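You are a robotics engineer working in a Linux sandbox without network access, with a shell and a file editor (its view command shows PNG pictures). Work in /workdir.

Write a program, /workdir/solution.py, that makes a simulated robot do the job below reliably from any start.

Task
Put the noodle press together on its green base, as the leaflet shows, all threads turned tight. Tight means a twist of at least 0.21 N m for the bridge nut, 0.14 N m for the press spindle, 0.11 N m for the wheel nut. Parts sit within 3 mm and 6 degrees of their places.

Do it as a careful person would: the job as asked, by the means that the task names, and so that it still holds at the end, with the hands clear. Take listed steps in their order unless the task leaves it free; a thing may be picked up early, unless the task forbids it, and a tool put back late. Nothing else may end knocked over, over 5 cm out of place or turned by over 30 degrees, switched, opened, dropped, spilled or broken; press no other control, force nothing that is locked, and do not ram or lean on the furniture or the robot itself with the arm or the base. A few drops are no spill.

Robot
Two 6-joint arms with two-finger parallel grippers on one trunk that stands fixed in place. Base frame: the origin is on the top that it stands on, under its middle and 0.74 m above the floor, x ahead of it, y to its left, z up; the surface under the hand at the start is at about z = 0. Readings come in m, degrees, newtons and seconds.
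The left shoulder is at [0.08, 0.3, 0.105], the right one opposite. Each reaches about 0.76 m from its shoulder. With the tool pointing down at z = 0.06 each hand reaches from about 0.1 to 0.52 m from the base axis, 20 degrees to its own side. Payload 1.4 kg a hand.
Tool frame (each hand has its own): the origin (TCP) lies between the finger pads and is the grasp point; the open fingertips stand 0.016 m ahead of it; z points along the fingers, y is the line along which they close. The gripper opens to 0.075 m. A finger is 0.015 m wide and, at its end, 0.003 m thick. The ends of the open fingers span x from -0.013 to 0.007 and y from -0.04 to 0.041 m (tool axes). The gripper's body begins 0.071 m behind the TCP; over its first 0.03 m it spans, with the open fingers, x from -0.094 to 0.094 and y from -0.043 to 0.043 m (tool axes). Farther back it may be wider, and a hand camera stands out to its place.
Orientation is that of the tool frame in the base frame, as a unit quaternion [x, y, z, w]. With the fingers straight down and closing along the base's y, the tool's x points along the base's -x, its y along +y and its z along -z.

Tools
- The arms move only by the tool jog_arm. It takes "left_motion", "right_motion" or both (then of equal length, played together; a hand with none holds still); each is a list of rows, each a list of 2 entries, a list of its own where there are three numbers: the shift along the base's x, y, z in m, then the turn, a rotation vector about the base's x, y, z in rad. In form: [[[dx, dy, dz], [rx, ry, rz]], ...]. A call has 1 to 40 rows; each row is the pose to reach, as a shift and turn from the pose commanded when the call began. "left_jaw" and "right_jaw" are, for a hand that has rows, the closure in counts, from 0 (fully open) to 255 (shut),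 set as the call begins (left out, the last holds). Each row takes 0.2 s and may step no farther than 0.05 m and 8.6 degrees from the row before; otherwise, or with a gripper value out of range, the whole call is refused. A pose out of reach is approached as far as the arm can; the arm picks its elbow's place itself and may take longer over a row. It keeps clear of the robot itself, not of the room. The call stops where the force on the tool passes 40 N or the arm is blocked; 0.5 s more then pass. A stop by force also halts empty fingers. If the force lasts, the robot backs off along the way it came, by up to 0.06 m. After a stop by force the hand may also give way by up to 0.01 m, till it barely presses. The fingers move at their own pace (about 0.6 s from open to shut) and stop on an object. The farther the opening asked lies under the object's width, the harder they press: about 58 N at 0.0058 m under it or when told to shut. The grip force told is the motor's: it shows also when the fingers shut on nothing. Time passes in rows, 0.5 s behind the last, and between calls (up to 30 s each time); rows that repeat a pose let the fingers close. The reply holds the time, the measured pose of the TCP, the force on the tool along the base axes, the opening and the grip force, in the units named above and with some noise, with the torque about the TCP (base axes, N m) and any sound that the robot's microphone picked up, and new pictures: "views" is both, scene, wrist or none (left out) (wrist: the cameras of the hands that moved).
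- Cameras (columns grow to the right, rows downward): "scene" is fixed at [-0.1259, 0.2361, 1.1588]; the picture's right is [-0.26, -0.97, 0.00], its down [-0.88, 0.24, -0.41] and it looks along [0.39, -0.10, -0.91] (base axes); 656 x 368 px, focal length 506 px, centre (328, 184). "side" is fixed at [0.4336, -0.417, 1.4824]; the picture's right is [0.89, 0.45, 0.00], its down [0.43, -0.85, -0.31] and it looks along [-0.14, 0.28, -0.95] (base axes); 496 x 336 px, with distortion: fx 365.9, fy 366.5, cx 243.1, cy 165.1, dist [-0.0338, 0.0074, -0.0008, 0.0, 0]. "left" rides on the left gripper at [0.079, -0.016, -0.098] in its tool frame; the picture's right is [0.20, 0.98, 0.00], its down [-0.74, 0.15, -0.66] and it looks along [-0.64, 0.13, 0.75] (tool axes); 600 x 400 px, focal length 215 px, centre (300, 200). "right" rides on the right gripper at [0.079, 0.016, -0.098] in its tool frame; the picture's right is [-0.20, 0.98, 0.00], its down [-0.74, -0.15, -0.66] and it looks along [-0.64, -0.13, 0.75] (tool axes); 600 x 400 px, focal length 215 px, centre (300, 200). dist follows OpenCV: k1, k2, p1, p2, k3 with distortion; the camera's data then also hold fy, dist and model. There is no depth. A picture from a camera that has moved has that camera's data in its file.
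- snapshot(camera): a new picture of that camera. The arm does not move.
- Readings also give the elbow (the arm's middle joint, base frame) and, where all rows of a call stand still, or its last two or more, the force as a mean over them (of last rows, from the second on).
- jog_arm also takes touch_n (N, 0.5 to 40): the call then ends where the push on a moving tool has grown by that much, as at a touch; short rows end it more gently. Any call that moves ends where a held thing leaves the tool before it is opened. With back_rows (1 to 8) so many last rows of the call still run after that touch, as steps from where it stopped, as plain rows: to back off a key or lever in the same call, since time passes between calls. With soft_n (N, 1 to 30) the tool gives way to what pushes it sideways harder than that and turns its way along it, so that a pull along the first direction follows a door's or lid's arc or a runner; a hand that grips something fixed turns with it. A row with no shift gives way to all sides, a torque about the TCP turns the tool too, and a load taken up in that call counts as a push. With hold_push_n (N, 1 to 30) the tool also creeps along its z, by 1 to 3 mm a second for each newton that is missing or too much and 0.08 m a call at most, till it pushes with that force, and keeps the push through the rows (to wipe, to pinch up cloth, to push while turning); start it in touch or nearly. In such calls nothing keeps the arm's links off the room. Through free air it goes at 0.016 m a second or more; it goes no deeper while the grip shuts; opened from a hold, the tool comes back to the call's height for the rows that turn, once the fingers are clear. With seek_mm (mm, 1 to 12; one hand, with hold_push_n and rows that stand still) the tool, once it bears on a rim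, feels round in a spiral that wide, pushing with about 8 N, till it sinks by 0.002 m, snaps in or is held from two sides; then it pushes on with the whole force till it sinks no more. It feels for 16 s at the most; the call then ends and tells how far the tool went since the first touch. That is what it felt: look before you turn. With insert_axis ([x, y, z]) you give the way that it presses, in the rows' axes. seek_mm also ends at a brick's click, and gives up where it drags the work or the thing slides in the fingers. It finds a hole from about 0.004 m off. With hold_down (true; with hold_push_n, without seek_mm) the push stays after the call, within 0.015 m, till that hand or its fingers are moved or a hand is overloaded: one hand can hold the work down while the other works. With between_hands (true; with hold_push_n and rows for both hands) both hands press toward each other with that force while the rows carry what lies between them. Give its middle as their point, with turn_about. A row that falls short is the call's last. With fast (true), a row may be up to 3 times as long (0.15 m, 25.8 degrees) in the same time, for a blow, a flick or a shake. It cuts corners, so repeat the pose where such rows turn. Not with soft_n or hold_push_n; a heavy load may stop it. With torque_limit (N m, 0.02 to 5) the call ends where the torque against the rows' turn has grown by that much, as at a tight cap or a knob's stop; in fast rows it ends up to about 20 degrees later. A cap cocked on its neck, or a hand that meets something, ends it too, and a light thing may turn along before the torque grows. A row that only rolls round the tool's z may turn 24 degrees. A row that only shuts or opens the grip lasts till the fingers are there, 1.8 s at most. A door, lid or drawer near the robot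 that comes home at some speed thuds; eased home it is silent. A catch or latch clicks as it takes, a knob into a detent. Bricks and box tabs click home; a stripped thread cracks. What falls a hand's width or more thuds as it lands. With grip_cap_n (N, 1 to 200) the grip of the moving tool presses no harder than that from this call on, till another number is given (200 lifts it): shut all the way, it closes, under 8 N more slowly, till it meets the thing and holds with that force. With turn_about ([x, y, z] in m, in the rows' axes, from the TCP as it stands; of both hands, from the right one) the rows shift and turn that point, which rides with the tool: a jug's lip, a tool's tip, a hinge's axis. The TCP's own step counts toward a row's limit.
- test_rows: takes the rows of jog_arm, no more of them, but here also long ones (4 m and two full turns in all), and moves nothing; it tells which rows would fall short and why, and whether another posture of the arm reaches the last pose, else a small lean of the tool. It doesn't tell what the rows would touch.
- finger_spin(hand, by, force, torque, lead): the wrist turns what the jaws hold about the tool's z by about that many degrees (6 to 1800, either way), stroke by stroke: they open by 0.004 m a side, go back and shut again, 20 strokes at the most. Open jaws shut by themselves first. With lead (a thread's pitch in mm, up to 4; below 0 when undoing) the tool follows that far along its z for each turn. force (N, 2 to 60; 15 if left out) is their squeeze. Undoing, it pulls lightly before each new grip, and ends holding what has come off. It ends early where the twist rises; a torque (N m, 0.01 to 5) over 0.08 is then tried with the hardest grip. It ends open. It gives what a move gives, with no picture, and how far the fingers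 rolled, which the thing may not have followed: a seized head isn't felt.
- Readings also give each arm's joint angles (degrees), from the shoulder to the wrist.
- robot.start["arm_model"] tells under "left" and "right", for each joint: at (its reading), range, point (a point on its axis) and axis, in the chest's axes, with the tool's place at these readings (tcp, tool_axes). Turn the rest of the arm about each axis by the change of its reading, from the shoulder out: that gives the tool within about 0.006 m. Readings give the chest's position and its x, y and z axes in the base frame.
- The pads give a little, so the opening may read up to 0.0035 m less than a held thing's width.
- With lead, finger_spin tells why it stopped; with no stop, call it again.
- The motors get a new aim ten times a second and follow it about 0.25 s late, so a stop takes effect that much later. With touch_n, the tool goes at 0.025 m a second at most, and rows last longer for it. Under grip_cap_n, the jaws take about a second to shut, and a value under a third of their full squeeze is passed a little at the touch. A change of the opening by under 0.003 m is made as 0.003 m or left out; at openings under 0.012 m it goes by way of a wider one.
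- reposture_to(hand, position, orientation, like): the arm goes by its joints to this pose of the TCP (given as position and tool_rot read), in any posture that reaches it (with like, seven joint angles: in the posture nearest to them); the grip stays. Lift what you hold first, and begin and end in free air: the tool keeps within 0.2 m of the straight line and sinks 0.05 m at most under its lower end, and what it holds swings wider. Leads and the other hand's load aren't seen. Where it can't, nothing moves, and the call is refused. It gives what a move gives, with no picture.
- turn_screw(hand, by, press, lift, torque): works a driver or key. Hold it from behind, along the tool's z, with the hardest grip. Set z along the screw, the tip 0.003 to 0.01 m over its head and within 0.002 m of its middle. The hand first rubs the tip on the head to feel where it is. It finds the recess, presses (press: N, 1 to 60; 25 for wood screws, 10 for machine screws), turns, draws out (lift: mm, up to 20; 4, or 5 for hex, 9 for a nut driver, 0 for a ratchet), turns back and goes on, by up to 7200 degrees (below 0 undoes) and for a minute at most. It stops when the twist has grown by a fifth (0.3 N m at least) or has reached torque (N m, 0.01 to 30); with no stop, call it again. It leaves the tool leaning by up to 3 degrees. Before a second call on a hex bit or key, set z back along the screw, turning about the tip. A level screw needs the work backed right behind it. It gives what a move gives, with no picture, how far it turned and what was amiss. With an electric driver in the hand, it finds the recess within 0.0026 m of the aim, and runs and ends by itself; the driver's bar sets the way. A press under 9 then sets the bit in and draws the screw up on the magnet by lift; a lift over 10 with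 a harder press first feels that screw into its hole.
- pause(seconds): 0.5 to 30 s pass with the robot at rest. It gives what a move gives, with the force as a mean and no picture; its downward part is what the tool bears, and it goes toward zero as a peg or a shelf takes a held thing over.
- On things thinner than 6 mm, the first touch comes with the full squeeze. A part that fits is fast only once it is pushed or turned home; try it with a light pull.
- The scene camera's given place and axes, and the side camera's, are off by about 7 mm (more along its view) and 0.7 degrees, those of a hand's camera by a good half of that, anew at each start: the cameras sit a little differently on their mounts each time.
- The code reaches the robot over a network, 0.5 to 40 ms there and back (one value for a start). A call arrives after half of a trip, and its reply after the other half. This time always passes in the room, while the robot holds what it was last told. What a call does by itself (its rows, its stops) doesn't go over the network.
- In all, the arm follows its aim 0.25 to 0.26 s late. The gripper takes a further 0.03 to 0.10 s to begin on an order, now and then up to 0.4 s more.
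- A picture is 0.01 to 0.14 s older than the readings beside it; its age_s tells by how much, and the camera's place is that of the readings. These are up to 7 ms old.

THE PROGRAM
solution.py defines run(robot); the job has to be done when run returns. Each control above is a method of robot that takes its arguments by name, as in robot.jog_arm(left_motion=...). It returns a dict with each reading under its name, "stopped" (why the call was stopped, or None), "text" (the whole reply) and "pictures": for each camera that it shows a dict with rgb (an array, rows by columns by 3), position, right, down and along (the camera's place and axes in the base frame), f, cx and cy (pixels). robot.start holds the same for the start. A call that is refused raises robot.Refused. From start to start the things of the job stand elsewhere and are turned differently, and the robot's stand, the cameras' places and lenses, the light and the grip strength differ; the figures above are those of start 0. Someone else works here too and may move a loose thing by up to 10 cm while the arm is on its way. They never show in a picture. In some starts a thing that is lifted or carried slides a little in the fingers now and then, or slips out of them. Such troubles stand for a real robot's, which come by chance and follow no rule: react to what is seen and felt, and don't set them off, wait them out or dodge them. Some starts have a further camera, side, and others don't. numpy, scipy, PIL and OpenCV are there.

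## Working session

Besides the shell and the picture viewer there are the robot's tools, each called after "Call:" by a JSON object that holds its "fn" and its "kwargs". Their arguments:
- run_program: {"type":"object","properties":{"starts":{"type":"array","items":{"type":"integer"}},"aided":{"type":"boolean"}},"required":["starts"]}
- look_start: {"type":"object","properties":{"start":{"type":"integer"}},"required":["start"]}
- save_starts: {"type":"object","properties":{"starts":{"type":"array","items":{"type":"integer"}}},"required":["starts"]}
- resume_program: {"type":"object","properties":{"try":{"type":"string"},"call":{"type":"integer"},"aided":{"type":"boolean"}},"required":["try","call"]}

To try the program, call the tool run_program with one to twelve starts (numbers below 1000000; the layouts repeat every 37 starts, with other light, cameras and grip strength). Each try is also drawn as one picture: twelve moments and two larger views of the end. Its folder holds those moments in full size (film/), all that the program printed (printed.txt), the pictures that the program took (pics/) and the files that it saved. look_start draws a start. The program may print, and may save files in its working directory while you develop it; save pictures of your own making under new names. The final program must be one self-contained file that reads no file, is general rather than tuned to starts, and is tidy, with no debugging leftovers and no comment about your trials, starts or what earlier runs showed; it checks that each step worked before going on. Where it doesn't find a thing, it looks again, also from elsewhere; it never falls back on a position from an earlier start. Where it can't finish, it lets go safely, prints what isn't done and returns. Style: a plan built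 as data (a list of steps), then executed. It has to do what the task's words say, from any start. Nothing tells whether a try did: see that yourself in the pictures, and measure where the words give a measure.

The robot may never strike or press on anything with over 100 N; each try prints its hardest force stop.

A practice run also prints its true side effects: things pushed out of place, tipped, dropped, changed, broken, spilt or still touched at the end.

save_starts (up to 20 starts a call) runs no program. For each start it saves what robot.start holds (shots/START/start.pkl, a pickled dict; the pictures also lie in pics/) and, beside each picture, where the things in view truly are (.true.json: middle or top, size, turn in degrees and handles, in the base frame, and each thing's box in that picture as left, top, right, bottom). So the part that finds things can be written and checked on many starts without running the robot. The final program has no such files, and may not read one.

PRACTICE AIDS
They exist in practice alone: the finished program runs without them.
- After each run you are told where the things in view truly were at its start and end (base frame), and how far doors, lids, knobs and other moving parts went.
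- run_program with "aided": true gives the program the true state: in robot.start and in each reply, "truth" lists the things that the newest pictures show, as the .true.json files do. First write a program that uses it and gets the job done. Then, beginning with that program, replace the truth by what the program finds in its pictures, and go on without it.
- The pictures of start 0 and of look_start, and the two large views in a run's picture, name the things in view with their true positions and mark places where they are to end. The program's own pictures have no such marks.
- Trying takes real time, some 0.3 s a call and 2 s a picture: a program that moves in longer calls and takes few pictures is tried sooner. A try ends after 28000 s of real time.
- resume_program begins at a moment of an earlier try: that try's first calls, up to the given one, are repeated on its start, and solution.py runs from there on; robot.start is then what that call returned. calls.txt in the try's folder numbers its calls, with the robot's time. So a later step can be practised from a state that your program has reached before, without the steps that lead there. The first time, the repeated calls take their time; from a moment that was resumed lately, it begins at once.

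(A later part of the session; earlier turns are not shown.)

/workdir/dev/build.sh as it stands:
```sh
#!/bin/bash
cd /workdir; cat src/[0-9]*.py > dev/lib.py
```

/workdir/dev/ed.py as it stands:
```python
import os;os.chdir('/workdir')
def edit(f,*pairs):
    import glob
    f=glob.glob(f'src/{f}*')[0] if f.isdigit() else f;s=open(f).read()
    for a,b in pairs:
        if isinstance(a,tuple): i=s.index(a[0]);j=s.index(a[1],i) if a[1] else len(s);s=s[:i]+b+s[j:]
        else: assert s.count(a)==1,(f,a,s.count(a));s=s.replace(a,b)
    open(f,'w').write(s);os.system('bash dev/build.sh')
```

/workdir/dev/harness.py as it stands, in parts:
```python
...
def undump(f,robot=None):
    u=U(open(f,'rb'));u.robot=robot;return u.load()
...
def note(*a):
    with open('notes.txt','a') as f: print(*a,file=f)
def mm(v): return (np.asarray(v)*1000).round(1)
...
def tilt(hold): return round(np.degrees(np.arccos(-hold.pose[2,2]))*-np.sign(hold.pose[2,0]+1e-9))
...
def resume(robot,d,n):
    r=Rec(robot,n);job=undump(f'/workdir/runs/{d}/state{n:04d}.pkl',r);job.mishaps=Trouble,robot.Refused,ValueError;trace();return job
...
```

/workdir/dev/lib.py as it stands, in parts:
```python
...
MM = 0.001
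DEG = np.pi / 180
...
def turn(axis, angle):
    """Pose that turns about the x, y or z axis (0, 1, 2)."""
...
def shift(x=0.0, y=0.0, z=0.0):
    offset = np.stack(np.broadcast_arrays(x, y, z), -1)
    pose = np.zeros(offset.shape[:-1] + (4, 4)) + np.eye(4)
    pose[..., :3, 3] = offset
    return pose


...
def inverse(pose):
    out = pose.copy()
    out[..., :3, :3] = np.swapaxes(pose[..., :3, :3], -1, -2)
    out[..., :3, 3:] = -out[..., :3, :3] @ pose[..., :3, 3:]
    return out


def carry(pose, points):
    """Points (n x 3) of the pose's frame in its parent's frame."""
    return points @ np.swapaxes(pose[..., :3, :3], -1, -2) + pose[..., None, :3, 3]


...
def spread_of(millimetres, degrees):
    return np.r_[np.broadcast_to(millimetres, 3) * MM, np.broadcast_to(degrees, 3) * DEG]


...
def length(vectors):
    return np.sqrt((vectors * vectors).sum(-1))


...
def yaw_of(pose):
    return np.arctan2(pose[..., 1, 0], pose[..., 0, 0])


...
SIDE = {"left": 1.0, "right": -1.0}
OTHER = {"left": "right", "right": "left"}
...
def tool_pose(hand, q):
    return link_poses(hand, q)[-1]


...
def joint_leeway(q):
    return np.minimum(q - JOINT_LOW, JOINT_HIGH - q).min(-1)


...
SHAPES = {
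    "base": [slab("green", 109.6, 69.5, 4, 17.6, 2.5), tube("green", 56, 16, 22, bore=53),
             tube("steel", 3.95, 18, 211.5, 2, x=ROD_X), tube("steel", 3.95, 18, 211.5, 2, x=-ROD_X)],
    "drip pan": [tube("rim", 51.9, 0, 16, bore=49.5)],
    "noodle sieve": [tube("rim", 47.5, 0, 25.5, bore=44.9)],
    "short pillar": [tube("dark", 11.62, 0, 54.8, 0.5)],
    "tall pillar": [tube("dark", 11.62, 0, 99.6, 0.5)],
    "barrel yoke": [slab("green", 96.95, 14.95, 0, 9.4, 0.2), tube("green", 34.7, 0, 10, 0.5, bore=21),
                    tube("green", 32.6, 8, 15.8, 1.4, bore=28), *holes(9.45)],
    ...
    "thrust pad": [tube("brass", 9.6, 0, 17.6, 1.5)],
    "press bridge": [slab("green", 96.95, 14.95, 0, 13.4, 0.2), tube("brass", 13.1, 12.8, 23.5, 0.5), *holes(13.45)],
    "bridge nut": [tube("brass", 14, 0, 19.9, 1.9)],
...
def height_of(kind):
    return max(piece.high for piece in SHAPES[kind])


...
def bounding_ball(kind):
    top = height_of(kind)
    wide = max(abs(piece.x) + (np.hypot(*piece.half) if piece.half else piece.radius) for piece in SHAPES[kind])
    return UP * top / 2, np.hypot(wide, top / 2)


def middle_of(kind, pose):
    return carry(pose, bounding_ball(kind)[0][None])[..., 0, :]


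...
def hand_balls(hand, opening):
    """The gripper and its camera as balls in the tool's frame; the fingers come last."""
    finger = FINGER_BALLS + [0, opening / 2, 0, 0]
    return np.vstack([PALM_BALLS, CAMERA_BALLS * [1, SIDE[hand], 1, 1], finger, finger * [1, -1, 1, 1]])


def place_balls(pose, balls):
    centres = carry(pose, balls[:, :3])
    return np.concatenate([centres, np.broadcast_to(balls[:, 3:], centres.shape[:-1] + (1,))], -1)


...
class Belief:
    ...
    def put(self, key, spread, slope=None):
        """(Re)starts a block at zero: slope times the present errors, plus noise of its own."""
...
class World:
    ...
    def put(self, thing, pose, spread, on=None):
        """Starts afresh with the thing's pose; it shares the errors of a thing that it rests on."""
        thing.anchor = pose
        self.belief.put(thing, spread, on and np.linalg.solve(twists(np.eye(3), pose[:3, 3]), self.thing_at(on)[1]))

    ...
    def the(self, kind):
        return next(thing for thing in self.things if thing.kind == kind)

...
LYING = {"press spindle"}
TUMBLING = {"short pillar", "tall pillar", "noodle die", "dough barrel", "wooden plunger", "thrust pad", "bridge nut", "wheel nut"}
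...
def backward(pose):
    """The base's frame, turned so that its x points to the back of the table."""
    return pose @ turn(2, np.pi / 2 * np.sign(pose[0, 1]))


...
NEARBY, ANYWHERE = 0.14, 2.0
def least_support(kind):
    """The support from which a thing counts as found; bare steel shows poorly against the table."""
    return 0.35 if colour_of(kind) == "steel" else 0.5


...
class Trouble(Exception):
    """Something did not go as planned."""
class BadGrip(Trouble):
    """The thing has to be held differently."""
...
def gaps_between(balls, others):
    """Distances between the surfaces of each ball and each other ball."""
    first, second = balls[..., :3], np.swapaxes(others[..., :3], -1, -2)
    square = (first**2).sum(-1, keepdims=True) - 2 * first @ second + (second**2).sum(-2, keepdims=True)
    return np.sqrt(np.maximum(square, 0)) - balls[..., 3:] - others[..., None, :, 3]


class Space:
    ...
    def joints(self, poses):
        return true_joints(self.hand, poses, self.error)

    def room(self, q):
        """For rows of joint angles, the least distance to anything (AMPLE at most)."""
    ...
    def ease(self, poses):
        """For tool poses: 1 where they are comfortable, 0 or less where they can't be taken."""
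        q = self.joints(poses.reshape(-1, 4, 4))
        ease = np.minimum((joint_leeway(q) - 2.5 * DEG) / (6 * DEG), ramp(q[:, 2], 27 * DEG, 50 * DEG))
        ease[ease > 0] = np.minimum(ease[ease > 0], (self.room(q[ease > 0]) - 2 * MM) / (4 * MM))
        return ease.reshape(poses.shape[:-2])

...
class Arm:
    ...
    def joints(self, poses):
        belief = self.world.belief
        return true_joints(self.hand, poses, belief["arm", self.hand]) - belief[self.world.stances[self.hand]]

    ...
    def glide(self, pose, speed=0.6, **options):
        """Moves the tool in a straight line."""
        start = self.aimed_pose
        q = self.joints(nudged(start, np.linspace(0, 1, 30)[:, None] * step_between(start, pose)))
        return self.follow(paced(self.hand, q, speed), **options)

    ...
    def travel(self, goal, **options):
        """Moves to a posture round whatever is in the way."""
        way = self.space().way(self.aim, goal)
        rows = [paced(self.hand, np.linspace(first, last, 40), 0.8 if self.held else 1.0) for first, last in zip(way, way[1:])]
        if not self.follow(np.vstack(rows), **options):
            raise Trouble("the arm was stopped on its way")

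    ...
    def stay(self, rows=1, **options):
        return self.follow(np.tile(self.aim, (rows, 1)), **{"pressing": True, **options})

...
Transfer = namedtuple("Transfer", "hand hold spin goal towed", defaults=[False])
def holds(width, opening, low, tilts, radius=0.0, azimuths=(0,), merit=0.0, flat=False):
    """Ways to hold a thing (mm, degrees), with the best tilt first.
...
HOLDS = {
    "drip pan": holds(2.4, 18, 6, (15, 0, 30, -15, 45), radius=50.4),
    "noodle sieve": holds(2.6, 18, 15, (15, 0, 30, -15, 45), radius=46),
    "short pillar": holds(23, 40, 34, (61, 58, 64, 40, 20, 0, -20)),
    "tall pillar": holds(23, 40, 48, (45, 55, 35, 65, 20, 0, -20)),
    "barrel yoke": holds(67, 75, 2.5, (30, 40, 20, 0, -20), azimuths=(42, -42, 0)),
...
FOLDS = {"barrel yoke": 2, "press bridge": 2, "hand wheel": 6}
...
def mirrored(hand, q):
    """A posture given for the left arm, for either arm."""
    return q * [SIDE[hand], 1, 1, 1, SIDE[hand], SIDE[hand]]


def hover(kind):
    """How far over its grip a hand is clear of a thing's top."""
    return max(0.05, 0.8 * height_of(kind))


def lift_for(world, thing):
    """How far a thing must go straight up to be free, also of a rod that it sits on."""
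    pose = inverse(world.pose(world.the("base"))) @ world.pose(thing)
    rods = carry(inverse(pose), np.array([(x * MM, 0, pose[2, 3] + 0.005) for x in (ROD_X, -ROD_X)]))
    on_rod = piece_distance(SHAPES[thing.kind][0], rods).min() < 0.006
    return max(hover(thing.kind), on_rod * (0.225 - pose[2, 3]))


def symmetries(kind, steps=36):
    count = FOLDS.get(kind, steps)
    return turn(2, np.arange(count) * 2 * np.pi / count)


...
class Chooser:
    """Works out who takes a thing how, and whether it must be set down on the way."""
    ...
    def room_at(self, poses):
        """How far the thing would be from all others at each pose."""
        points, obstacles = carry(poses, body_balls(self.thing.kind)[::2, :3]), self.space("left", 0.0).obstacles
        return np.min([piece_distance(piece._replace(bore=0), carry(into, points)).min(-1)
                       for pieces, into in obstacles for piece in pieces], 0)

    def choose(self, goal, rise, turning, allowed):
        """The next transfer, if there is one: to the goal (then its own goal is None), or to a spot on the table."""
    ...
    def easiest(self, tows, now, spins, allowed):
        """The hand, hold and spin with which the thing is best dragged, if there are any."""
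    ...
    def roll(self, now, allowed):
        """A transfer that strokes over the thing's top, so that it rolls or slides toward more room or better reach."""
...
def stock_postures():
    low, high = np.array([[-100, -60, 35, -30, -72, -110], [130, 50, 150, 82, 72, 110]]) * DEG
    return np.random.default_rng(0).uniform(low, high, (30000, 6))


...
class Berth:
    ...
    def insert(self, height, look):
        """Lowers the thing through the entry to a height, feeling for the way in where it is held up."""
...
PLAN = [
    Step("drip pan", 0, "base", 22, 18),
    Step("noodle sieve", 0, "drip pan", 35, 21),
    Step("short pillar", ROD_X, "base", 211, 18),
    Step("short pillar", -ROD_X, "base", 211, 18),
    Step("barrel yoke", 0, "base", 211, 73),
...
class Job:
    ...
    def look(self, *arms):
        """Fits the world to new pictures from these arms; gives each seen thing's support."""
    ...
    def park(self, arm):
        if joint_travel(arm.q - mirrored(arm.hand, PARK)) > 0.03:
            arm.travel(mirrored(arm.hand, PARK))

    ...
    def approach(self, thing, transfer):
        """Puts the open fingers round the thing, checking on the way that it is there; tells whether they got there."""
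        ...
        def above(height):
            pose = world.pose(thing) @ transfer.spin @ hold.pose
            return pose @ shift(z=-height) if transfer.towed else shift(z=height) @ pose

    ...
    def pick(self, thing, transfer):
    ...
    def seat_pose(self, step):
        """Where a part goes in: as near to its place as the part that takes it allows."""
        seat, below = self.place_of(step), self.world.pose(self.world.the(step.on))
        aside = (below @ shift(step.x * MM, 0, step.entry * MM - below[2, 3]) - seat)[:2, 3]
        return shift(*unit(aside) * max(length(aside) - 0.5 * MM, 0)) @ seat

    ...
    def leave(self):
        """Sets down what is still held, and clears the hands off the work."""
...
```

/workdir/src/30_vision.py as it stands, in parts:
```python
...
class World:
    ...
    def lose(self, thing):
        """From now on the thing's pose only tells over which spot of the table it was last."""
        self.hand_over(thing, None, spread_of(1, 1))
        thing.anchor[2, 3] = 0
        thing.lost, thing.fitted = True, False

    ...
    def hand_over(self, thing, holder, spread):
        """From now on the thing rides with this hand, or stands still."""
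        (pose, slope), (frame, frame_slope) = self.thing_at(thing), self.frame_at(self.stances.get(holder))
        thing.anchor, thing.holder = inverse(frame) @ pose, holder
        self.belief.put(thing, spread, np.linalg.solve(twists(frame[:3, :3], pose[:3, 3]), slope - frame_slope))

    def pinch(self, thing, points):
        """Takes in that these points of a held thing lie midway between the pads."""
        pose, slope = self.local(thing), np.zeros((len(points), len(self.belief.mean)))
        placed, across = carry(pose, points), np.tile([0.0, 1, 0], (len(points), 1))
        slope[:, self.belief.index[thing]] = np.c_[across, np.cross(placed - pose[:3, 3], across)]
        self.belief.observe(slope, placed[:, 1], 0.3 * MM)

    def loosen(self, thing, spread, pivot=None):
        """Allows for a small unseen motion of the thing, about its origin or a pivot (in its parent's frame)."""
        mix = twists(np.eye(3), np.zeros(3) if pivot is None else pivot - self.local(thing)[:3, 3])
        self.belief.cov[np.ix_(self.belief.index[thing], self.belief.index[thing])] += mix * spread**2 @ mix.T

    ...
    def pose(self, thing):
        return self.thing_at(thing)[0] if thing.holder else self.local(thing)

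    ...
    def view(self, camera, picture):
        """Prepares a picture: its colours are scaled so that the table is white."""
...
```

View /workdir/v/a.png

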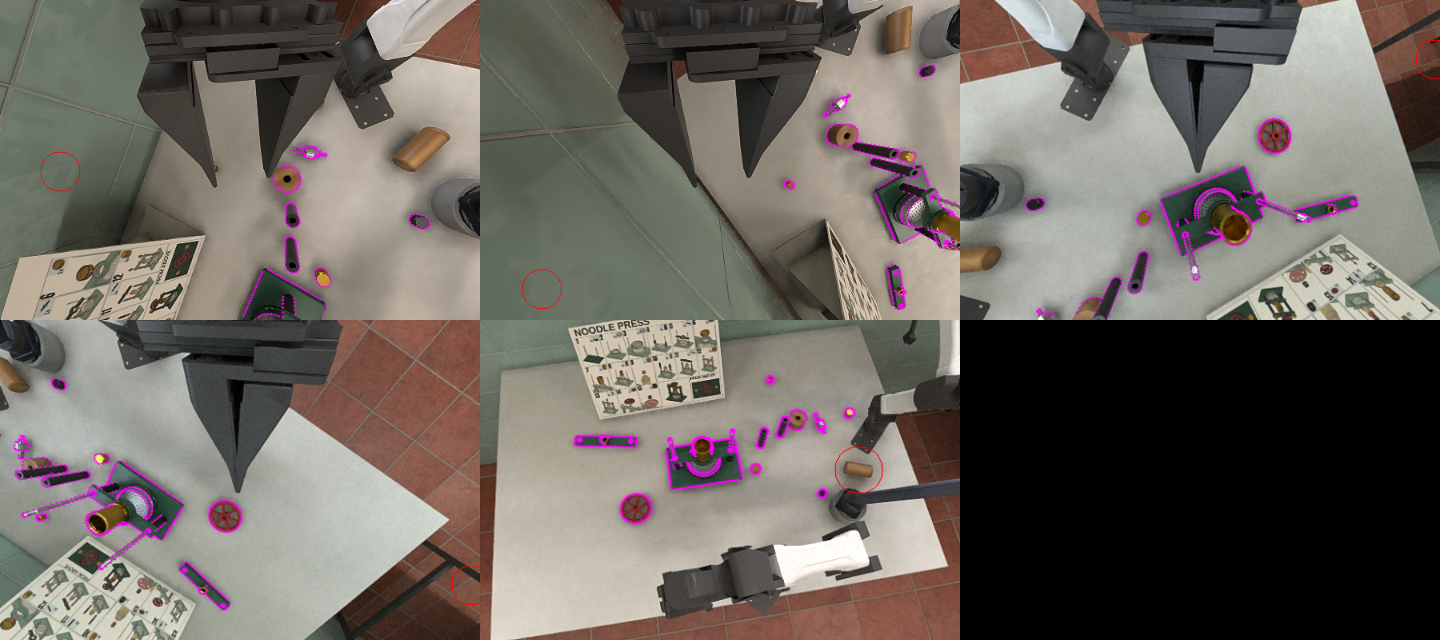

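```bash
cd /workdir/dev && export OMP_NUM_THREADS=1 && cat > /tmp/e.py <<'E'
from ed import edit
edit('40',
('LYING = {"press spindle"}\n','LYING = {"press spindle"}\nBARS = {"barrel yoke", "press bridge"}\n'),
(("@lru_cache(None)\ndef attitudes","def explain"),'''@lru_cache(None)
def attitudes(kind):
    """The ways to rest on the table, centred on the origin: upright, on the side and upside down."""
    piece, half = max(SHAPES[kind], key=lambda piece: piece.half[1] if piece.half else piece.radius), height_of(kind) / 2
    heights = np.array([half, piece.half[1] if piece.half else piece.radius, half])
    return shift(z=heights) @ turn(0, np.array([0, 90, 180]) * DEG) @ shift(z=-half)


'''),
('''length(pose[:2, 3].clip(*table_bounds(world)) - pose[:2, 3]) > 0.03:''','''not on_table(world, middle_of(kind, pose)[:2]):'''),
(("GRID = 2 * MM","def floor_height"),'''GRID = 2 * MM
TABLE = np.array([(-0.44, -0.66), (0.48, 0.66)])


def on_table(world, spots):
    """Whether spots (x, y) are on the table, in whose middle the base stands."""
    frame = backward(world.pose(world.the("base")))
    local = (spots - frame[:2, 3]) @ frame[:2, :2]
    return (local == local.clip(*TABLE)).all(-1)


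def table_bounds(world):
    """The least and the greatest x and y of the table."""
    corners = carry(backward(world.pose(world.the("base"))), np.array(list(product(*TABLE.T, [0]))))[:, :2]
    return corners.min(0), corners.max(0)


'''),
("best, guesses = scores.max(0), []","best, guesses = np.where(on_table(world, np.dstack([x, y])), scores.max(0), -np.inf), []"),
("squat = attitude[2, 2] < 0.5 and 1.2","squat = kind in TUMBLING and attitude[2, 2] < 0.5 and 1.2"),
("        if kind in LYING:\n            guesses.append","        if kind in LYING | BARS:\n            guesses.append"),
("""    elif tumbled and kind in TUMBLING:
        guesses += [pose for attitude in attitudes(kind) for""","""    elif tumbled:
        guesses += [pose for attitude in attitudes(kind)[:2] for"""),
("""        guesses += search(attitudes(kind)[0], count=2 if reach < ANYWHERE else 6)""","""        guesses += [pose for pose in search(attitudes(kind)[0], count=2 if reach < ANYWHERE else 6) if pose[2, 2] > 0]"""),
("""    search = partial(likely_poses""","""    most, tumbled = 26 if tumbled else 12, tumbled and kind in TUMBLING | BARS
    search = partial(likely_poses"""),
("[:26 if tumbled else 12]","[:most]"),
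("doubt = max(2.5, 0.15 * bounding_ball(kind)[1] / MM * (tumbled and kind in TUMBLING))","doubt = np.clip(0.15 * bounding_ball(kind)[1] / MM * tumbled, 2.5, 8)"),
("whether a round thing is propped","whether a thing is propped"))
edit('50',
("""            if self.held and (self.opening < 0.25 * self.hold.width or "left the tool" in self.reply["text"]):
                self.world.lose(self.held)
                self.held, self.aim = None, self.q
                raise Trouble("it slipped out of the fingers")
            if not whole:
                return False
        return True
""","""            self.check_hold(self.reply)
            if not whole:
                return False
        return True

    def check_hold(self, reply):
        if self.held and (self.opening < 0.25 * self.hold.width or "left the tool" in reply["text"]):
            self.world.lose(self.held)
            self.held, self.aim = None, self.q
            raise Trouble("it slipped out of the fingers")
"""),
("""    def release(self):""",'''    def grasp(self):
        """Shuts the jaws; tells whether they meet what the hold expects."""
        self.stay(opening=0, grip_cap_n=200)
        return max(self.hold.width - 0.005, 0.3 * self.hold.width) < self.opening < self.hold.width + 0.003

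    def attach(self, thing, spin):
        """From now on the grasped thing rides with the tool; its frame is spun so that it matches the hold."""
        thing.anchor = thing.anchor @ spin
        self.world.hand_over(thing, self.hand, spread_of(0.1, 0.1))
        self.world.loosen(thing, spread_of([0.4, 3, 0.4], [2, 0.7, 2]), np.zeros(3))
        self.world.pinch(thing, self.hold.pinched)
        self.held = thing

    def release(self):'''))
edit('60',
("# Ways to drag a thing that","""# Ways to hold a bar that has landed upside down, as it lies.
UNDERHOLDS = {
    "barrel yoke": holds(67, 75, 7, (30, 40, 20, 0, -20), azimuths=(42, -42)),
    "press bridge": holds(30, 48, 13, (30, 40, 20, 0, -20), flat=True),
}
# Ways to drag a thing that"""),
("def lying_tows",'''def under_holds(kind):
    """The ways to hold an overturned bar, in its own frame."""
    over = attitudes(kind)[2]
    return [hold._replace(pose=over @ hold.pose, pinched=carry(over, hold.pinched)) for hold in UNDERHOLDS[kind]]


def lying_tows'''),
("""        self.spots, self.merits = self.free_spots(self.fallen or kind in LYING)""","""        self.spots, self.merits = self.free_spots(int(self.fallen or kind in LYING))"""),
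("def free_spots(self, lying):","def free_spots(self, attitude):"),
("if kind in FOLDS or lying else","if kind in FOLDS or attitude == 1 else"),
("attitudes(kind)[int(lying)]","attitudes(kind)[attitude]"),
("self.free_spots(False)","self.free_spots(0)"),
("""        for lying in [True] if self.thing.kind in LYING else [False, True]:
            spots, merit = self.free_spots(lying)""","""        for attitude in [1] if self.thing.kind in LYING else [0, 2] if self.thing.kind in BARS else [0, 1]:
            spots, merit = self.free_spots(attitude)"""),
("""        takes = np.array([self.rate(option, now""","""        if self.thing.kind in BARS and now[2, 2] < -0.7:
            hand, hold, spin = self.easiest(under_holds(self.thing.kind), now, spins, allowed)
            return Transfer(hand, hold, spin, None) if hand else self.tow(now, spins, allowed) or self.roll(now, allowed)
        takes = np.array([self.rate(option, now"""),
("    def easiest(self, tows,","    def easiest(self, choices,"),
("with which the thing is best dragged, if","with which the thing is reached best, if"),
("list(product(SIDE, tows))","list(product(SIDE, choices))"),
("    def rate_goal(self",'''    def meeting(self, giver):
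        """A transfer by which the other hand takes the thing from this arm; its goal is where they meet."""
        kind, taker, grip = self.thing.kind, OTHER[giver.hand], inverse(self.world.local(self.thing))
        poses = tool_pose(giver.hand, mirrored(giver.hand, stock_postures())) @ inverse(grip)
        poses = poses[(length(poses[:, :3, 3] - [0.3, 0, 0.25]) < 0.2)]
        poses = poses[self.room_at(poses) > 0.03]
        backed, fingers = shift(z=np.array([[0], [-hover(kind)]])), place_balls(grip, hand_balls(giver.hand, giver.hold.opening))

        def rate(hand, opening, tools):
            space = self.space(hand, opening)
            q = space.joints(tools)
            return np.where(space.ease(tools @ backed).min(0) > 0.9, 30 * space.room(q) - q[:, 4] ** 2 - 0.3 * q[:, 3] ** 2, -np.inf)

        giving, best = rate(giver.hand, giver.hold.opening, poses @ grip) - 3 * poses[:, 2, 3], (-np.inf, None)
        poses, giving = poses[giving > -np.inf], giving[giving > -np.inf]
        for hold, spin in product(HOLDS[kind], symmetries(kind)):
            if gaps_between(place_balls(spin @ hold.pose, hand_balls(taker, hold.opening)), fingers).min() > 0.003:
                rates = giving + rate(taker, hold.opening, poses @ spin @ hold.pose) + hold.merit
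                if rates.max(initial=-np.inf) > best[0]:
                    best = rates.max(), Transfer(taker, hold, spin, poses[rates.argmax()])
        if not best[1]:
            raise BadGrip("the other hand can't take it over")
        return best[1]

    def rate_goal(self'''))
edit('70',
("""        self.world.note(reply)
        return [self.world.view(arm.hand""","""        self.world.note(reply)
        for arm in self.arms.values():
            arm.check_hold(reply)
        return [self.world.view(arm.hand"""),
("if transfer.towed else shift(z=height) @ pose","if transfer.towed or thing.holder else shift(z=height) @ pose"),
("""        self.park(self.arms[OTHER[arm.hand]])
        arm.stay(opening=hold.opening)
        arm.travel(arm.joints(clear))""","""        if not thing.holder:
            self.park(self.arms[OTHER[arm.hand]])
        arm.stay(opening=hold.opening)
        arm.travel(arm.joints(clear))"""),
("< least_support(thing.kind) - 0.19:","< least_support(thing.kind) - 0.19 and not thing.holder:"),
(("        world, arm, hold = self.world, self.arms[transfer.hand], transfer.hold\n        reached","            arm.glide(lift @ taken_at, 0.4)"),"""        arm = self.arms[transfer.hand]
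        grasped = self.approach(thing, transfer) and arm.grasp()
        taken_at, lift = arm.pose, shift(z=lift_for(self.world, thing))
        if grasped:
            arm.attach(thing, transfer.spin)
"""),
("    def tow(self, thing, transfer):",'''    def turn_over(self, thing):
        """Passes a thing that is held from beneath to the other hand, which holds it from above."""
        giver, taker = self.arms[thing.holder], self.arms[OTHER[thing.holder]]
        transfer = Chooser(self.world, thing).meeting(giver)
        giver.travel(giver.joints(transfer.goal @ inverse(self.world.local(thing))))
        grasped = self.approach(thing, transfer) and taker.grasp()
        emptied = giver if grasped else taker
        emptied.release()
        if grasped:
            taker.attach(thing, transfer.spin)
        emptied.glide(emptied.pose @ shift(z=-hover(thing.kind)))
        self.look(giver, taker)
        if not grasped:
            raise BadGrip("the other hand didn't get it")

    def tow(self, thing, transfer):'''),
("""            self.pick(thing, transfer)
            if transfer.goal is None:""","""            self.pick(thing, transfer)
            if thing.kind in BARS and self.world.pose(thing)[2, 2] < -0.7:
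                self.turn_over(thing)
            if transfer.goal is None:"""))
E
PYTHONPATH=. python /tmp/e.py; cat > t46.py <<'E'
from harness import *
import types
j=undump('/workdir/runs/036_start110/state0434.pkl');w=j.world;rnd=np.random.default_rng(1)
for kind in ('press bridge','barrel yoke'):
  t=w.the(kind);was=w.pose(t);t.lost=False
  for att in (2,1)[:1+(kind[0]=='p')]:
    for k in range(14):
        while 1:
            P=shift(rnd.uniform(.2,.58),rnd.uniform(-.1,.4))@turn(2,rnd.uniform(0,6.3))@attitudes(kind)[att]
            if k==0: P=shift(.552,-.089)@turn(2,75*DEG)@attitudes(kind)[att]
            w.put(t,P,spread_of(1,1));C=Chooser(w,t)
            if C.room_at(P)>.003 or k==0: break
        t0=time.time();x=C.choose(j.seat_pose(PLAN[11]),.05,False,lambda *a:True);o=[kind,att,P[:2,3].round(2),round(yaw_of(P)/DEG)%180,x and (x.hand,tilt(x.hold),mm(x.hold.width),x.towed,x.goal is None)]
        if x and att==2 and not x.towed:
            t.holder=x.hand;w.put(t,inverse(x.hold.pose),spread_of(1,1))
            try: m=Chooser(w,t).meeting(types.SimpleNamespace(hand=x.hand,hold=x.hold));o+=[tilt(m.hold),mm(m.hold.width),m.goal[:3,3].round(2),m.goal[:3,2].round(1)]
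            except Trouble as e: o.append(e)
            t.holder=None
        print(*o,'%.1fs'%(time.time()-t0))
  t.lost=True;w.put(t,shift(2,2),spread_of(1,1))
E
python t46.py | sed 's/np.float64//g'
```

```text
press bridge 2 [ 0.55 -0.09] 75 ('right', -140, (30.0), False, True) 40 26.0 [0.3  0.01 0.27] [-0.1  1.   0.1] 3.9s
press bridge 2 [0.56 0.06] 153 ('left', -150, (30.0), False, True) 50 26.0 [ 0.25 -0.01  0.26] [ 0.1 -1.  -0.2] 4.6s
press bridge 2 [0.51 0.1 ] 18 ('left', -150, (30.0), False, True) 50 26.0 [ 0.25 -0.01  0.26] [ 0.1 -1.  -0.2] 4.9s
press bridge 2 [0.21 0.28] 14 ('left', -180, (30.0), False, True) 50 26.0 [ 0.21 -0.    0.3 ] [ 0.3 -0.9 -0.2] 5.0s
press bridge 2 [0.33 0.29] 109 ('left', -150, (30.0), False, True) 50 26.0 [ 0.25 -0.01  0.26] [ 0.1 -1.  -0.2] 4.4s
press bridge 2 [ 0.37 -0.03] 146 ('left', -150, (30.0), False, True) 50 26.0 [ 0.25 -0.01  0.26] [ 0.1 -1.  -0.2] 4.6s
press bridge 2 [0.28 0.03] 91 ('left', -150, (30.0), False, True) 50 26.0 [ 0.25 -0.01  0.26] [ 0.1 -1.  -0.2] 5.0s
press bridge 2 [0.31 0.14] 174 ('left', -150, (30.0), False, True) 50 26.0 [ 0.25 -0.01  0.26] [ 0.1 -1.  -0.2] 4.7s
press bridge 2 [0.57 0.26] 15 ('left', -150, (30.0), False, True) 50 26.0 [ 0.25 -0.01  0.26] [ 0.1 -1.  -0.2] 4.7s
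press bridge 2 [ 0.31 -0.02] 170 ('left', -150, (30.0), False, True) 50 26.0 [ 0.25 -0.01  0.26] [ 0.1 -1.  -0.2] 4.6s
press bridge 2 [ 0.4  -0.04] 45 ('right', -150, (30.0), False, True) 50 26.0 [0.25 0.01 0.26] [ 0.1  1.  -0.2] 4.2s
press bridge 2 [0.22 0.16] 166 ('left', -150, (30.0), False, True) 50 26.0 [ 0.25 -0.01  0.26] [ 0.1 -1.  -0.2] 4.7s
press bridge 2 [0.22 0.22] 128 ('left', -180, (30.0), False, True) 50 26.0 [ 0.21 -0.    0.3 ] [ 0.3 -0.9 -0.2] 4.8s
press bridge 2 [0.43 0.03] 123 ('left', -150, (30.0), False, True) 50 26.0 [ 0.25 -0.01  0.26] [ 0.1 -1.  -0.2] 4.6s
press bridge 1 [ 0.54 -0.09] 75 ('left', -111, (0.0), True, False) 0.8s
press bridge 1 [0.27 0.31] 67 ('left', -81, (0.0), True, False) 0.8s
press bridge 1 [ 0.51 -0.  ] 110 ('left', -62, (0.0), True, False) 0.9s
press bridge 1 [ 0.28 -0.05] 129 ('left', -82, (0.0), True, False) 0.9s
press bridge 1 [0.53 0.33] 170 ('left', -92, (0.0), True, False) 0.8s
press bridge 1 [ 0.31 -0.1 ] 53 ('left', 83, (0.0), True, False) 0.9s
press bridge 1 [0.29 0.22] 111 ('left', -81, (0.0), True, False) 0.9s
press bridge 1 [0.55 0.1 ] 33 ('left', 85, (0.0), True, False) 0.9s
press bridge 1 [0.21 0.25] 152 ('left', -85, (0.0), True, False) 0.9s
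press bridge 1 [0.28 0.29] 76 ('left', 100, (0.0), True, False) 0.9s
press bridge 1 [ 0.53 -0.06] 118 ('left', 89, (0.0), True, False) 0.8s
press bridge 1 [0.25 0.08] 114 ('left', 99, (0.0), True, False) 0.8s
press bridge 1 [ 0.46 -0.02] 143 ('left', -86, (0.0), True, False) 0.8s
press bridge 1 [0.2  0.02] 152 ('left', 95, (0.0), True, False) 0.8s
barrel yoke 2 [ 0.55 -0.09] 75 ('right', -150, (67.0), False, True) 40 67.0 [0.3  0.01 0.27] [0.  1.  0.1] 2.4s
barrel yoke 2 [0.33 0.17] 71 ('left', -150, (67.0), False, True) 40 67.0 [ 0.3  -0.01  0.27] [ 0.  -1.   0.1] 2.8s
barrel yoke 2 [0.58 0.02] 93 ('left', -140, (67.0), False, True) 40 67.0 [ 0.3  -0.01  0.27] [-0.1 -1.   0.1] 2.8s
barrel yoke 2 [0.23 0.03] 95 ('left', -150, (67.0), False, True) 40 67.0 [ 0.3  -0.01  0.27] [ 0.  -1.   0.1] 2.8s
barrel yoke 2 [ 0.47 -0.04] 136 ('left', -150, (67.0), False, True) 40 67.0 [ 0.3  -0.01  0.27] [ 0.  -1.   0.1] 2.6s
barrel yoke 2 [0.36 0.23] 165 ('left', -150, (67.0), False, True) 40 67.0 [ 0.3  -0.01  0.27] [ 0.  -1.   0.1] 2.4s
barrel yoke 2 [0.42 0.32] 82 ('left', -150, (67.0), False, True) 40 67.0 [ 0.3  -0.01  0.27] [ 0.  -1.   0.1] 2.5s
barrel yoke 2 [0.34 0.12] 133 ('left', -150, (67.0), False, True) 40 67.0 [ 0.3  -0.01  0.27] [ 0.  -1.   0.1] 2.6s
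barrel yoke 2 [0.24 0.  ] 102 ('left', -150, (67.0), False, True) 40 67.0 [ 0.3  -0.01  0.27] [ 0.  -1.   0.1] 2.8s
barrel yoke 2 [0.32 0.06] 28 ('left', -150, (67.0), False, True) 40 67.0 [ 0.3  -0.01  0.27] [ 0.  -1.   0.1] 2.5s
barrel yoke 2 [0.57 0.29] 106 ('left', -150, (67.0), False, True) 40 67.0 [ 0.3  -0.01  0.27] [ 0.  -1.   0.1] 2.3s
barrel yoke 2 [0.46 0.15] 28 ('left', -150, (67.0), False, True) 40 67.0 [ 0.3  -0.01  0.27] [ 0.  -1.   0.1] 2.3s
barrel yoke 2 [0.39 0.01] 48 ('left', -150, (67.0), False, True) 40 67.0 [ 0.3  -0.01  0.27] [ 0.  -1.   0.1] 2.4s
barrel yoke 2 [0.39 0.29] 106 ('left', -150, (67.0), False, True) 40 67.0 [ 0.3  -0.01  0.27] [ 0.  -1.   0.1] 2.4s
```

```bash
cd /workdir/dev && export OMP_NUM_THREADS=1 && cat > t47.py <<'E'
from harness import *
j=undump('/workdir/runs/036_start110/state0434.pkl');w=j.world;kind='press bridge';t=w.the(kind);t.lost=False
for att in (1,0):
  P=shift(.3,.15)@turn(2,np.arange(12)*30*DEG)@attitudes(kind)[att];w.put(t,P[0],spread_of(1,1));C=Chooser(w,t);S=C.space('left',.044)
  for h in holds(26,44,16,(44,47,50,54,58,66,-44,-47,-50,-58),azimuths=(90,)):
    T=P@h.pose;T2=P@turn(2,np.pi)@h.pose
    print(att,tilt(h),mm(h.pose[:3,3]),max(S.ease(T).max(),S.ease(T2).max()).round(2),mm(max(S.room(S.joints(x))[joint_leeway(S.joints(x))>0].max(initial=-1) for x in (T,T2))))
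E
python t47.py; sed -n '/^PALM_BALLS/,/^MAST/p' ../src/*.py
```

```text
1 44 [-0.  -4.2 31.3] -0.03 -12.0
1 47 [-0.  -4.4 31.1] -0.62 -6.3
1 50 [-0.  -4.6 30.8] -0.65 -0.6
1 54 [-0.  -4.9 30.4] 1.0 7.0
1 58 [-0.  -5.1 29.9] 1.0 9.8
1 66 [-0.  -5.5 28.8] 1.0 10.2
1 -44 [ 0.   4.2 27.4] 1.0 8.6
1 -47 [ 0.   4.4 27.2] 1.0 8.6
1 -50 [ 0.   4.6 27. ] 1.0 8.5
1 -58 [ 0.   5.1 26.4] 1.0 8.6
0 44 [-0.  -4.2 31.3] 1.0 20.6
0 47 [-0.  -4.4 31.1] 1.0 20.6
0 50 [-0.  -4.6 30.8] 1.0 13.3
0 54 [-0.  -4.9 30.4] 0.4 3.6
0 58 [-0.  -5.1 29.9] -1.69 -6.2
0 66 [-0.  -5.5 28.8] -1.09 -25.6
0 -44 [ 0.   4.2 27.4] -0.52 -0.1
0 -47 [ 0.   4.4 27.2] -1.47 -5.7
0 -50 [ 0.   4.6 27. ] -0.37 -11.2
0 -58 [ 0.   5.1 26.4] -0.93 -25.8
PALM_BALLS = np.vstack([ball_row((-44, 0, -135), (-44, 0, -108), 36, 2), ball_row((-85, -32, -62), (-85, 32, -62), 10, 4)]
                       + [ball_row((x, -30, -84), (x, 30, -84), 15, 4) for x in (-80, -57, -33, -10)])
CAMERA_BALLS = np.vstack([ball_row((-10, -6, -125), (70, -16, -108), 8, 8), [[0.084, -0.017, -0.104, 0.017]]])
FINGER_BALLS = np.vstack([ball_row((4, 2, 11), (4, 3, -16), (4, 4.5), 5), ball_row((-5, 2, 9), (-21, 3, -14), (4, 5), 5),
                          ball_row((1, 6, -27), (-3, 11, -60), (7, 13), 4),
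                          ball_row((-28, 6, -26), (-56, 11, -62), (7, 12), 4),
                          ball_row((-9, 3, -13), (-28, 11, -60), (5, 13), 4)])
HAND_HULL = np.array([(-40, 0, -100, 75), (-15, 0, -35, 65), (70, 0, -105, 45)]) * MM
MAST_BALLS = np.vstack([ball_row((0, 0, 15), (0, 0, 70), (55, 45), 2), ball_row((0, 0, 120), (-40, 0, 600), (45, 110), 7)])
```

```bash
cd /workdir/dev && export OMP_NUM_THREADS=1 && python -c "
from ed import edit
edit('60',('azimuths=(30, 60, 90, -30, -60), merit=-0.4),','azimuths=(30, 60, 90, -30, -60), merit=-0.4)\n    + holds(26, 44, 16, (58, 66, -38), azimuths=[90], merit=-0.8),'))
"; sed -i 's/for att in (2,1)\[.*/for att in (1,)[:kind[0]=="p"]:/' t46.py; python t46.py | sed 's/np.float64//g'; cat >> exp.py <<'E'
def again(table):
  @guarded
  def run(robot):
    s=int(os.getcwd().split('start')[-1]);d,n,a,b=table[s];job=resume(robot,f'{d}_start{s}',n)
    try:
        for step in PLAN[a:b]: job.do(step)
    except job.mishaps as t: note('Stopped',t)
    job.leave();note('END')
  return run
E
cat > ../solution.py <<'E'
import sys; sys.path.insert(0,'/workdir/dev')
from exp import *
run = again({110:('036',434,11,12),68:('036',336,7,8),95:('036',610,14,15)})
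E
```

```text
press bridge 1 [ 0.54 -0.09] 75 ('left', -111, (0.0), True, False) 0.9s
press bridge 1 [0.56 0.05] 153 ('left', -103, (0.0), True, False) 0.9s
press bridge 1 [0.52 0.09] 18 ('left', -81, (0.0), True, False) 1.0s
press bridge 1 [0.21 0.27] 14 ('left', -88, (0.0), True, False) 1.6s
press bridge 1 [0.31 0.29] 109 ('left', 99, (0.0), True, False) 1.5s
press bridge 1 [ 0.37 -0.04] 146 ('left', 83, (0.0), True, False) 1.6s
press bridge 1 [0.29 0.03] 91 ('right', 66, (26.0), False, True) 0.6s
press bridge 1 [0.31 0.15] 174 ('left', -89, (0.0), True, False) 1.6s
press bridge 1 [ 0.31 -0.01] 170 ('left', -88, (0.0), True, False) 0.9s
press bridge 1 [ 0.4  -0.05] 45 ('right', 58, (26.0), False, True) 0.6s
press bridge 1 [0.21 0.15] 166 ('left', 92, (0.0), True, False) 1.6s
press bridge 1 [0.23 0.23] 128 ('left', -82, (0.0), True, False) 1.6s
press bridge 1 [0.44 0.04] 123 ('left', -82, (0.0), True, False) 1.6s
press bridge 1 [0.41 0.16] 92 ('left', -80, (0.0), True, False) 1.0s
```

Call:
{"fn": "resume_program", "kwargs": {"try": "036_start110", "call": 434, "aided": true}}

```text
start 110: the program ran to its end; ended at 902 s after 86 calls; force stops 0; side effects: none; picture: runs/037_start110/film.png
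truly, at the start (base frame, m): drip pan middle [0.166, -0.093, 0.009], turned 98.0 degrees; noodle sieve middle [0.254, 0.061, 0.013], turned 95.0 degrees; barrel yoke middle [0.405, 0.028, 0.008], turned 65.0 degrees; noodle die middle [0.174, -0.392, 0.007], turned -88.0 degrees; dough barrel middle [0.368, -0.658, 0.03], turned 36.0 degrees; wooden plunger middle [0.404, -0.746, 0.04], turned -107.0 degrees; thrust pad middle [0.335, -0.442, 0.009], turned 83.0 degrees; press bridge middle [0.55, -0.062, 0.012], turned 81.0 degrees; short pillar middle [0.392, -0.571, 0.028], turned 93.0 degrees; tall pillar middle [0.573, -0.297, 0.05], turned -55.0 degrees; short pillar middle [0.154, -0.25, 0.028], turned -52.0 degrees; tall pillar middle [0.475, -0.378, 0.05], turned -78.0 degrees; hand wheel middle [0.469, 0.232, 0.006], turned 180.0 degrees; bridge nut middle [0.47, -0.285, 0.01], turned 117.0 degrees; bridge nut middle [0.113, -0.577, 0.01], turned 178.0 degrees; press spindle middle [0.524, -0.486, 0.013], turned -34.0 degrees
truly, at the end (base frame, m): drip pan middle [0.361, -0.251, 0.027], turned -42.0 degrees; noodle sieve middle [0.362, -0.251, 0.034], turned 103.0 degrees; barrel yoke middle [0.361, -0.251, 0.081], turned 90.0 degrees; noodle die middle [0.361, -0.25, 0.09], turned -107.0 degrees; dough barrel middle [0.36, -0.249, 0.116], turned 97.0 degrees; wooden plunger middle [0.361, -0.249, 0.126], turned -45.0 degrees; thrust pad middle [0.361, -0.249, 0.167], turned 123.0 degrees; press bridge middle [0.36, -0.25, 0.195], turned -90.0 degrees; short pillar middle [0.361, -0.332, 0.046], turned 138.0 degrees; tall pillar middle [0.361, -0.332, 0.133], turned -82.0 degrees; short pillar middle [0.36, -0.169, 0.046], turned 10.0 degrees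; tall pillar middle [0.36, -0.168, 0.133], turned -80.0 degrees; hand wheel middle [0.469, 0.232, 0.006], turned 180.0 degrees; bridge nut middle [0.47, -0.285, 0.01], turned 117.0 degrees; press spindle middle [0.524, -0.486, 0.013], turned -34.0 degrees; wheel nut middle [0.428, -0.508, 0.008], turned 50.0 degrees
```

Call:
{"fn": "resume_program", "kwargs": {"try": "036_start68", "call": 336, "aided": true}}

```text
start 68: the program ran to its end; ended at 779 s after 106 calls; force stops 0; side effects: none; picture: runs/038_start68/film.png
truly, at the start (base frame, m): drip pan middle [0.335, 0.283, 0.009], turned -108.0 degrees; noodle sieve middle [0.452, 0.541, 0.013], turned 130.0 degrees; barrel yoke middle [0.663, 0.309, 0.008], turned -136.0 degrees; noodle die middle [0.125, 0.102, 0.007], turned -114.0 degrees; dough barrel middle [0.23, 0.001, 0.03], turned 73.0 degrees; wooden plunger middle [0.101, -0.098, 0.04], turned -106.0 degrees; thrust pad middle [0.433, -0.251, 0.009], turned -1.0 degrees; press bridge middle [0.732, 0.255, 0.012], turned 34.0 degrees; short pillar middle [0.553, 0.082, 0.028], turned 49.0 degrees; tall pillar middle [0.325, -0.027, 0.05], turned -107.0 degrees; short pillar middle [0.388, -0.188, 0.028], turned 4.0 degrees; tall pillar middle [0.294, -0.096, 0.05], turned -127.0 degrees; hand wheel middle [0.51, 0.37, 0.006], turned -121.0 degrees; bridge nut middle [0.29, 0.055, 0.01], turned -156.0 degrees; bridge nut middle [0.15, -0.293, 0.01], turned -72.0 degrees; press spindle middle [0.21, -0.199, 0.013], turned -36.0 degrees
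truly, at the end (base frame, m): drip pan middle [0.431, 0.135, 0.027], turned -75.0 degrees; noodle sieve middle [0.432, 0.134, 0.034], turned 124.0 degrees; barrel yoke middle [0.432, 0.134, 0.081], turned -135.0 degrees; noodle die middle [0.431, 0.134, 0.09], turned -89.0 degrees; dough barrel middle [0.432, 0.134, 0.116], turned 89.0 degrees; wooden plunger middle [0.432, 0.134, 0.126], turned -131.0 degrees; thrust pad middle [0.433, -0.251, 0.009], turned -1.0 degrees; press bridge middle [0.732, 0.255, 0.012], turned 34.0 degrees; short pillar middle [0.49, 0.192, 0.046], turned -6.0 degrees; tall pillar middle [0.325, -0.027, 0.05], turned -107.0 degrees; short pillar middle [0.374, 0.076, 0.046], turned 28.0 degrees; tall pillar middle [0.294, -0.096, 0.05], turned -127.0 degrees; hand wheel middle [0.51, 0.37, 0.006], turned -121.0 degrees; bridge nut middle [0.29, 0.055, 0.01], turned -156.0 degrees; bridge nut middle [0.15, -0.293, 0.01], turned -72.0 degrees; press spindle middle [0.21, -0.199, 0.013], turned -36.0 degrees
```

```bash
cd /workdir; for d in runs/037* runs/038*; do echo == $d; grep -v STATE $d/notes.txt | cut -c1-150 | head -40; done
```

```text
== runs/037_start110
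STEP 11 press bridge
434 FIND
437 look r sup -1.00 base 0.79 [ 0.  -0.  -0.1 -0.   0.   0. ] 
437 FOUND [ 0.548 -0.09   0.012] [-0. -0. -1.] [([0.552, -0.089, 0.012], 180, [0.0, 0.024], 75.0)]
437 choose right -140 
440 look r sup 0.93 base -1.00 [ 0.6 -0.1 -0.   0.  -0.  -0. ] 
442 look r sup 0.98 base -1.00 [ 0.   0.1 -0.   0.   0.  -0.1] 
446 look r sup 0.94 base -1.00 [ 0.4 -0.2 -0.1  0.8 -0.2 -0.8] 
450 look l sup 0.82 base 0.66 [ 0.1 -0.  -0.1 -0.5 -0.4  0.1] 
452 look l sup 0.75 base 0.64 [-0.4 -0.   0.3  0.1  0.1 -0.1] 
458 look rl sup 0.57 base 0.73 [ 0.6  0.4  1.3 -0.7  0.2 -0.4] 
TROUBLE press bridge: it can't be set down as it is held
462 look lr sup 0.87 base 0.62 [-0.1  0.1 -0.1 -0.  -0.2 -0.1] 
464 look lr sup 0.86 base 0.56 [ 0.   0.  -0.1 -0.   0.  -0. ] 
473 look lr sup 0.84 base 0.58 [ 0.1 -1.2  0.   0.   0.   0.4] 
474 choose right 40 
478 look r sup 0.92 base -1.00 [-0.2  0.2 -0.  -0.  -0.   0.1] 
480 look r sup 0.91 base -1.00 [-0.1 -0.  -0.   0.  -0.   0. ] 
485 look r sup 0.85 base -1.00 [-0.   0.   0.1 -0.  -0.5  0.2] 
486 !! heard: thud | stopped in row 6 (right hand): the held thing left the tool; the commanded pose is now the measured one
TROUBLE press bridge: it slipped out of the fingers
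486 FIND
488 look r sup -1.00 base 0.91 [-0.  -0.  -0.1 -0.   0.  -0. ] 
488 FOUND [ 0.326 -0.019  0.012] [ 0. -0.  1.] [([0.329, -0.018, 0.012], 0, [0.0, 0.024], -36.0)]
488 choose right 40 
491 look r sup 0.91 base -1.00 [ 0.3  0.2  0.   0.   0.  -0. ] 
493 look r sup 0.91 base -1.00 [ 0.1  0.1 -0.  -0.  -0.  -0. ] 
498 look r sup 0.89 base 0.04 [-0.3 -0.1 -0.   0.2 -0.6  0. ] 
BASE SOUGHT 0.0 [ 0.356 -0.251]
502 look lr sup 0.73 base 0.93 [ 0.  -0.  -0.1 -0.  -0.   0. ] 
504 look lr sup 0.72 base 0.98 [-0.   0.1  0.   0.   0.2  0. ] 
509 look lr sup 0.82 base 0.87 [ 0.1  0.   0.  -0.   0.  -0. ] 
511 inserted [0.1 0.1 0.6] 0 [0.6, 0.1, -1.3] 0.04 26.3 53.0
512 look lr sup 0.68 base 0.72 [-0.1  0.1  0.2  0.1 -0.7  0. ] 
512 centred [0.3 0.1 0.7] [0.3 0.1 0.7] [ 0.6  0.1 -1.3]
516 look lr sup 0.76 base 0.73 [-0.3 -0.3  0.4 -0.1 -0.1  0.1] 
PLACED press bridge [-0.1 -0.   0.6] [([0.36, -0.25, 0.195], 0, [0.183, 0.207], -90.0)]
END
== runs/038_start68
STEP 7 wooden plunger
339 look lr sup -1.00 base 0.86 [ 0. -0.  0. -0. -0. -0.] 
339 ON BASE False False [0.433 0.14  0.   ] [([0.031, -0.124, 0.02], 90, [-0.008, 0.049], -65.0)]
339 FIND
342 look l sup -1.00 base 0.78 [-0.1  0.  -0.   0.   0.   0. ] 
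345 look r sup -1.00 base 0.90 [ 0.  0.  0.  0. -0.  0.] 
378 look rrrrrrllllll sup -1.00 base 0.88 [-0.  -0.1  0.  -0.  -0.   0. ] 
380 look r sup 0.86 base 0.82 [ 0.1 -0.   0.   0.  -0.  -0.1] 
382 look r sup 0.89 base -1.00 [-0.2  0.  -0.  -0.   0.  -0.2] 
vote -0.0
vote -13.6
382 FOUND [ 0.033 -0.123  0.02 ] [-0.9  -0.43 -0.  ] [([0.031, -0.124, 0.02], 90, [-0.008, 0.049], -65.0)]
384 choose right -56 [ 0.14 -0.04]
387 look r sup 0.90 base 0.90 [ 0.2  0.1 -0.  -0.   0.   0.1] 
389 look r sup 0.90 base 0.85 [-0.1  0.  -0.   0.  -0.   0.1] 
393 look r sup 0.90 base 0.51 [ 0.1  0.6 -0.3 -0.4  0.  -0.8] 
398 look lr sup 0.83 base 0.77 [ 0.  -0.2 -0.3  0.3 -0.3 -0. ] 
400 look lr sup 0.78 base 0.73 [-0.  -0.   0.   0.1  0.   0. ] 
408 look lr sup 0.79 base -1.00 [-0.6  0.2  0.1 -0.  -0.  -0. ] 
411 choose left 35 
414 look l sup 0.73 base -1.00 [-0.1 -0.2  0.   0.  -0.  -0. ] 
416 look l sup 0.75 base -1.00 [ 0.1 -0.   0.   0.  -0.   0. ] 
420 look l sup 0.90 base -1.00 [-0.7  0.3 -0.1 -0.  -0.2 -0. ] 
423 look lr sup 0.82 base 0.91 [ 0.4 -0.  -0.4 -0.2  0.1 -0.4] 
425 look lr sup 0.83 base 0.90 [0.1 0.1 0.1 0.  0.1 0.1] 
434 look lr sup 0.74 base 0.89 [ 0.2  0.1  0.  -0.1  0.1  0. ] 
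434 inserted [ 0.9 -0.1  1.2] 0 [0.9, 0.0, 3.4] 0.02 39.0 58.4
435 look lr sup 0.74 base 0.89 [ 0.2 -0.  -0.1  0.   0.1 -0. ] 
435 centred [0.1 0.3 1.1] [0.1 0.3 1.1] [0.9 0.  3.4]
439 look lr sup 0.75 base 0.95 [ 0.  -0.3  0.7  0.2 -0.1 -0. ] 
PLACED wooden plunger [ 0.6 -0.5  0.8] [([0.432, 0.134, 0.126], 0, [0.086, 0.165], -131.0)]
END
```

```bash
cd /workdir/dev && export OMP_NUM_THREADS=1 && cat > /tmp/e.py <<'E'
from ed import edit
edit('60',('azimuths=(30, 60, 90, -30, -60), merit=-0.4)\n    + holds(26, 44, 16, (58, 66, -38), azimuths=[90], merit=-0.8),','azimuths=(30, 60, 90, -30, -60), merit=-0.4),'),
(("def under_holds","def lying_tows"),'''def moved(frame, given):
    """Holds that are given in some frame on the thing."""
    return [hold._replace(pose=frame @ hold.pose, pinched=carry(frame, hold.pinched)) for hold in given]


'''),
(("# Ways to hold a bar that","# Ways to drag"),'''# Ways to hold a bar that has landed upside down or on its side, such that the other hand can take it over.
UNDERHOLDS = {
    "barrel yoke": moved(attitudes("barrel yoke")[2], holds(67, 75, 7, (30, 40, 20, 0, -20), azimuths=(42, -42))),
    "press bridge": moved(attitudes("press bridge")[2], holds(30, 48, 13, (30, 40, 20, 0, -20), flat=True))
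    + moved(attitudes("press bridge")[1] @ shift(-0.05, 0.005), holds(13.4, 30, 16, (30, 40, 15, 0), flat=True))
    + moved(attitudes("press bridge")[1] @ shift(0.05, 0.005), holds(13.4, 30, 16, (30, 40, 15, 0), azimuths=[180], flat=True)),
}
'''),
("now[2, 2] < -0.7:\n            hand, hold, spin = self.easiest(under_holds(self.thing.kind)","now[2, 2] < 0.7:\n            hand, hold, spin = self.easiest(UNDERHOLDS[self.thing.kind]"))
edit('70',("self.world.pose(thing)[2, 2] < -0.7","self.world.pose(thing)[2, 2] < 0.7"),("        if thing.kind in TUMBLING:\n            self.inspect","        if thing.kind in TUMBLING | BARS:\n            self.inspect"))
E
PYTHONPATH=. python /tmp/e.py;  python t46.py | sed 's/np.float64//g'
```

```text
press bridge 1 [ 0.54 -0.09] 75 ('right', -90, (13.4), False, True) 0.0s
press bridge 1 [0.56 0.05] 153 ('left', -90, (13.4), False, True) 0.0s
press bridge 1 [0.52 0.09] 18 ('left', -90, (13.4), False, True) 0.0s
press bridge 1 [0.21 0.27] 14 ('left', -88, (0.0), True, False) 0.3s
press bridge 1 [0.31 0.29] 109 ('left', -90, (13.4), False, True) 0.0s
press bridge 1 [ 0.37 -0.04] 146 ('left', -90, (13.4), False, True) 0.0s
press bridge 1 [0.29 0.03] 91 ('left', -90, (13.4), False, True) 0.0s
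press bridge 1 [0.31 0.15] 174 ('left', -90, (13.4), False, True) 0.0s
press bridge 1 [ 0.31 -0.01] 170 ('left', -90, (13.4), False, True) 0.0s
press bridge 1 [ 0.4  -0.05] 45 ('right', -90, (13.4), False, True) 0.0s
press bridge 1 [0.21 0.15] 166 ('left', -90, (13.4), False, True) 0.0s
press bridge 1 [0.23 0.23] 128 ('right', -90, (13.4), False, True) 0.0s
press bridge 1 [0.44 0.04] 123 ('left', -90, (13.4), False, True) 0.0s
press bridge 1 [0.41 0.16] 92 ('left', -90, (13.4), False, True) 0.0s
```

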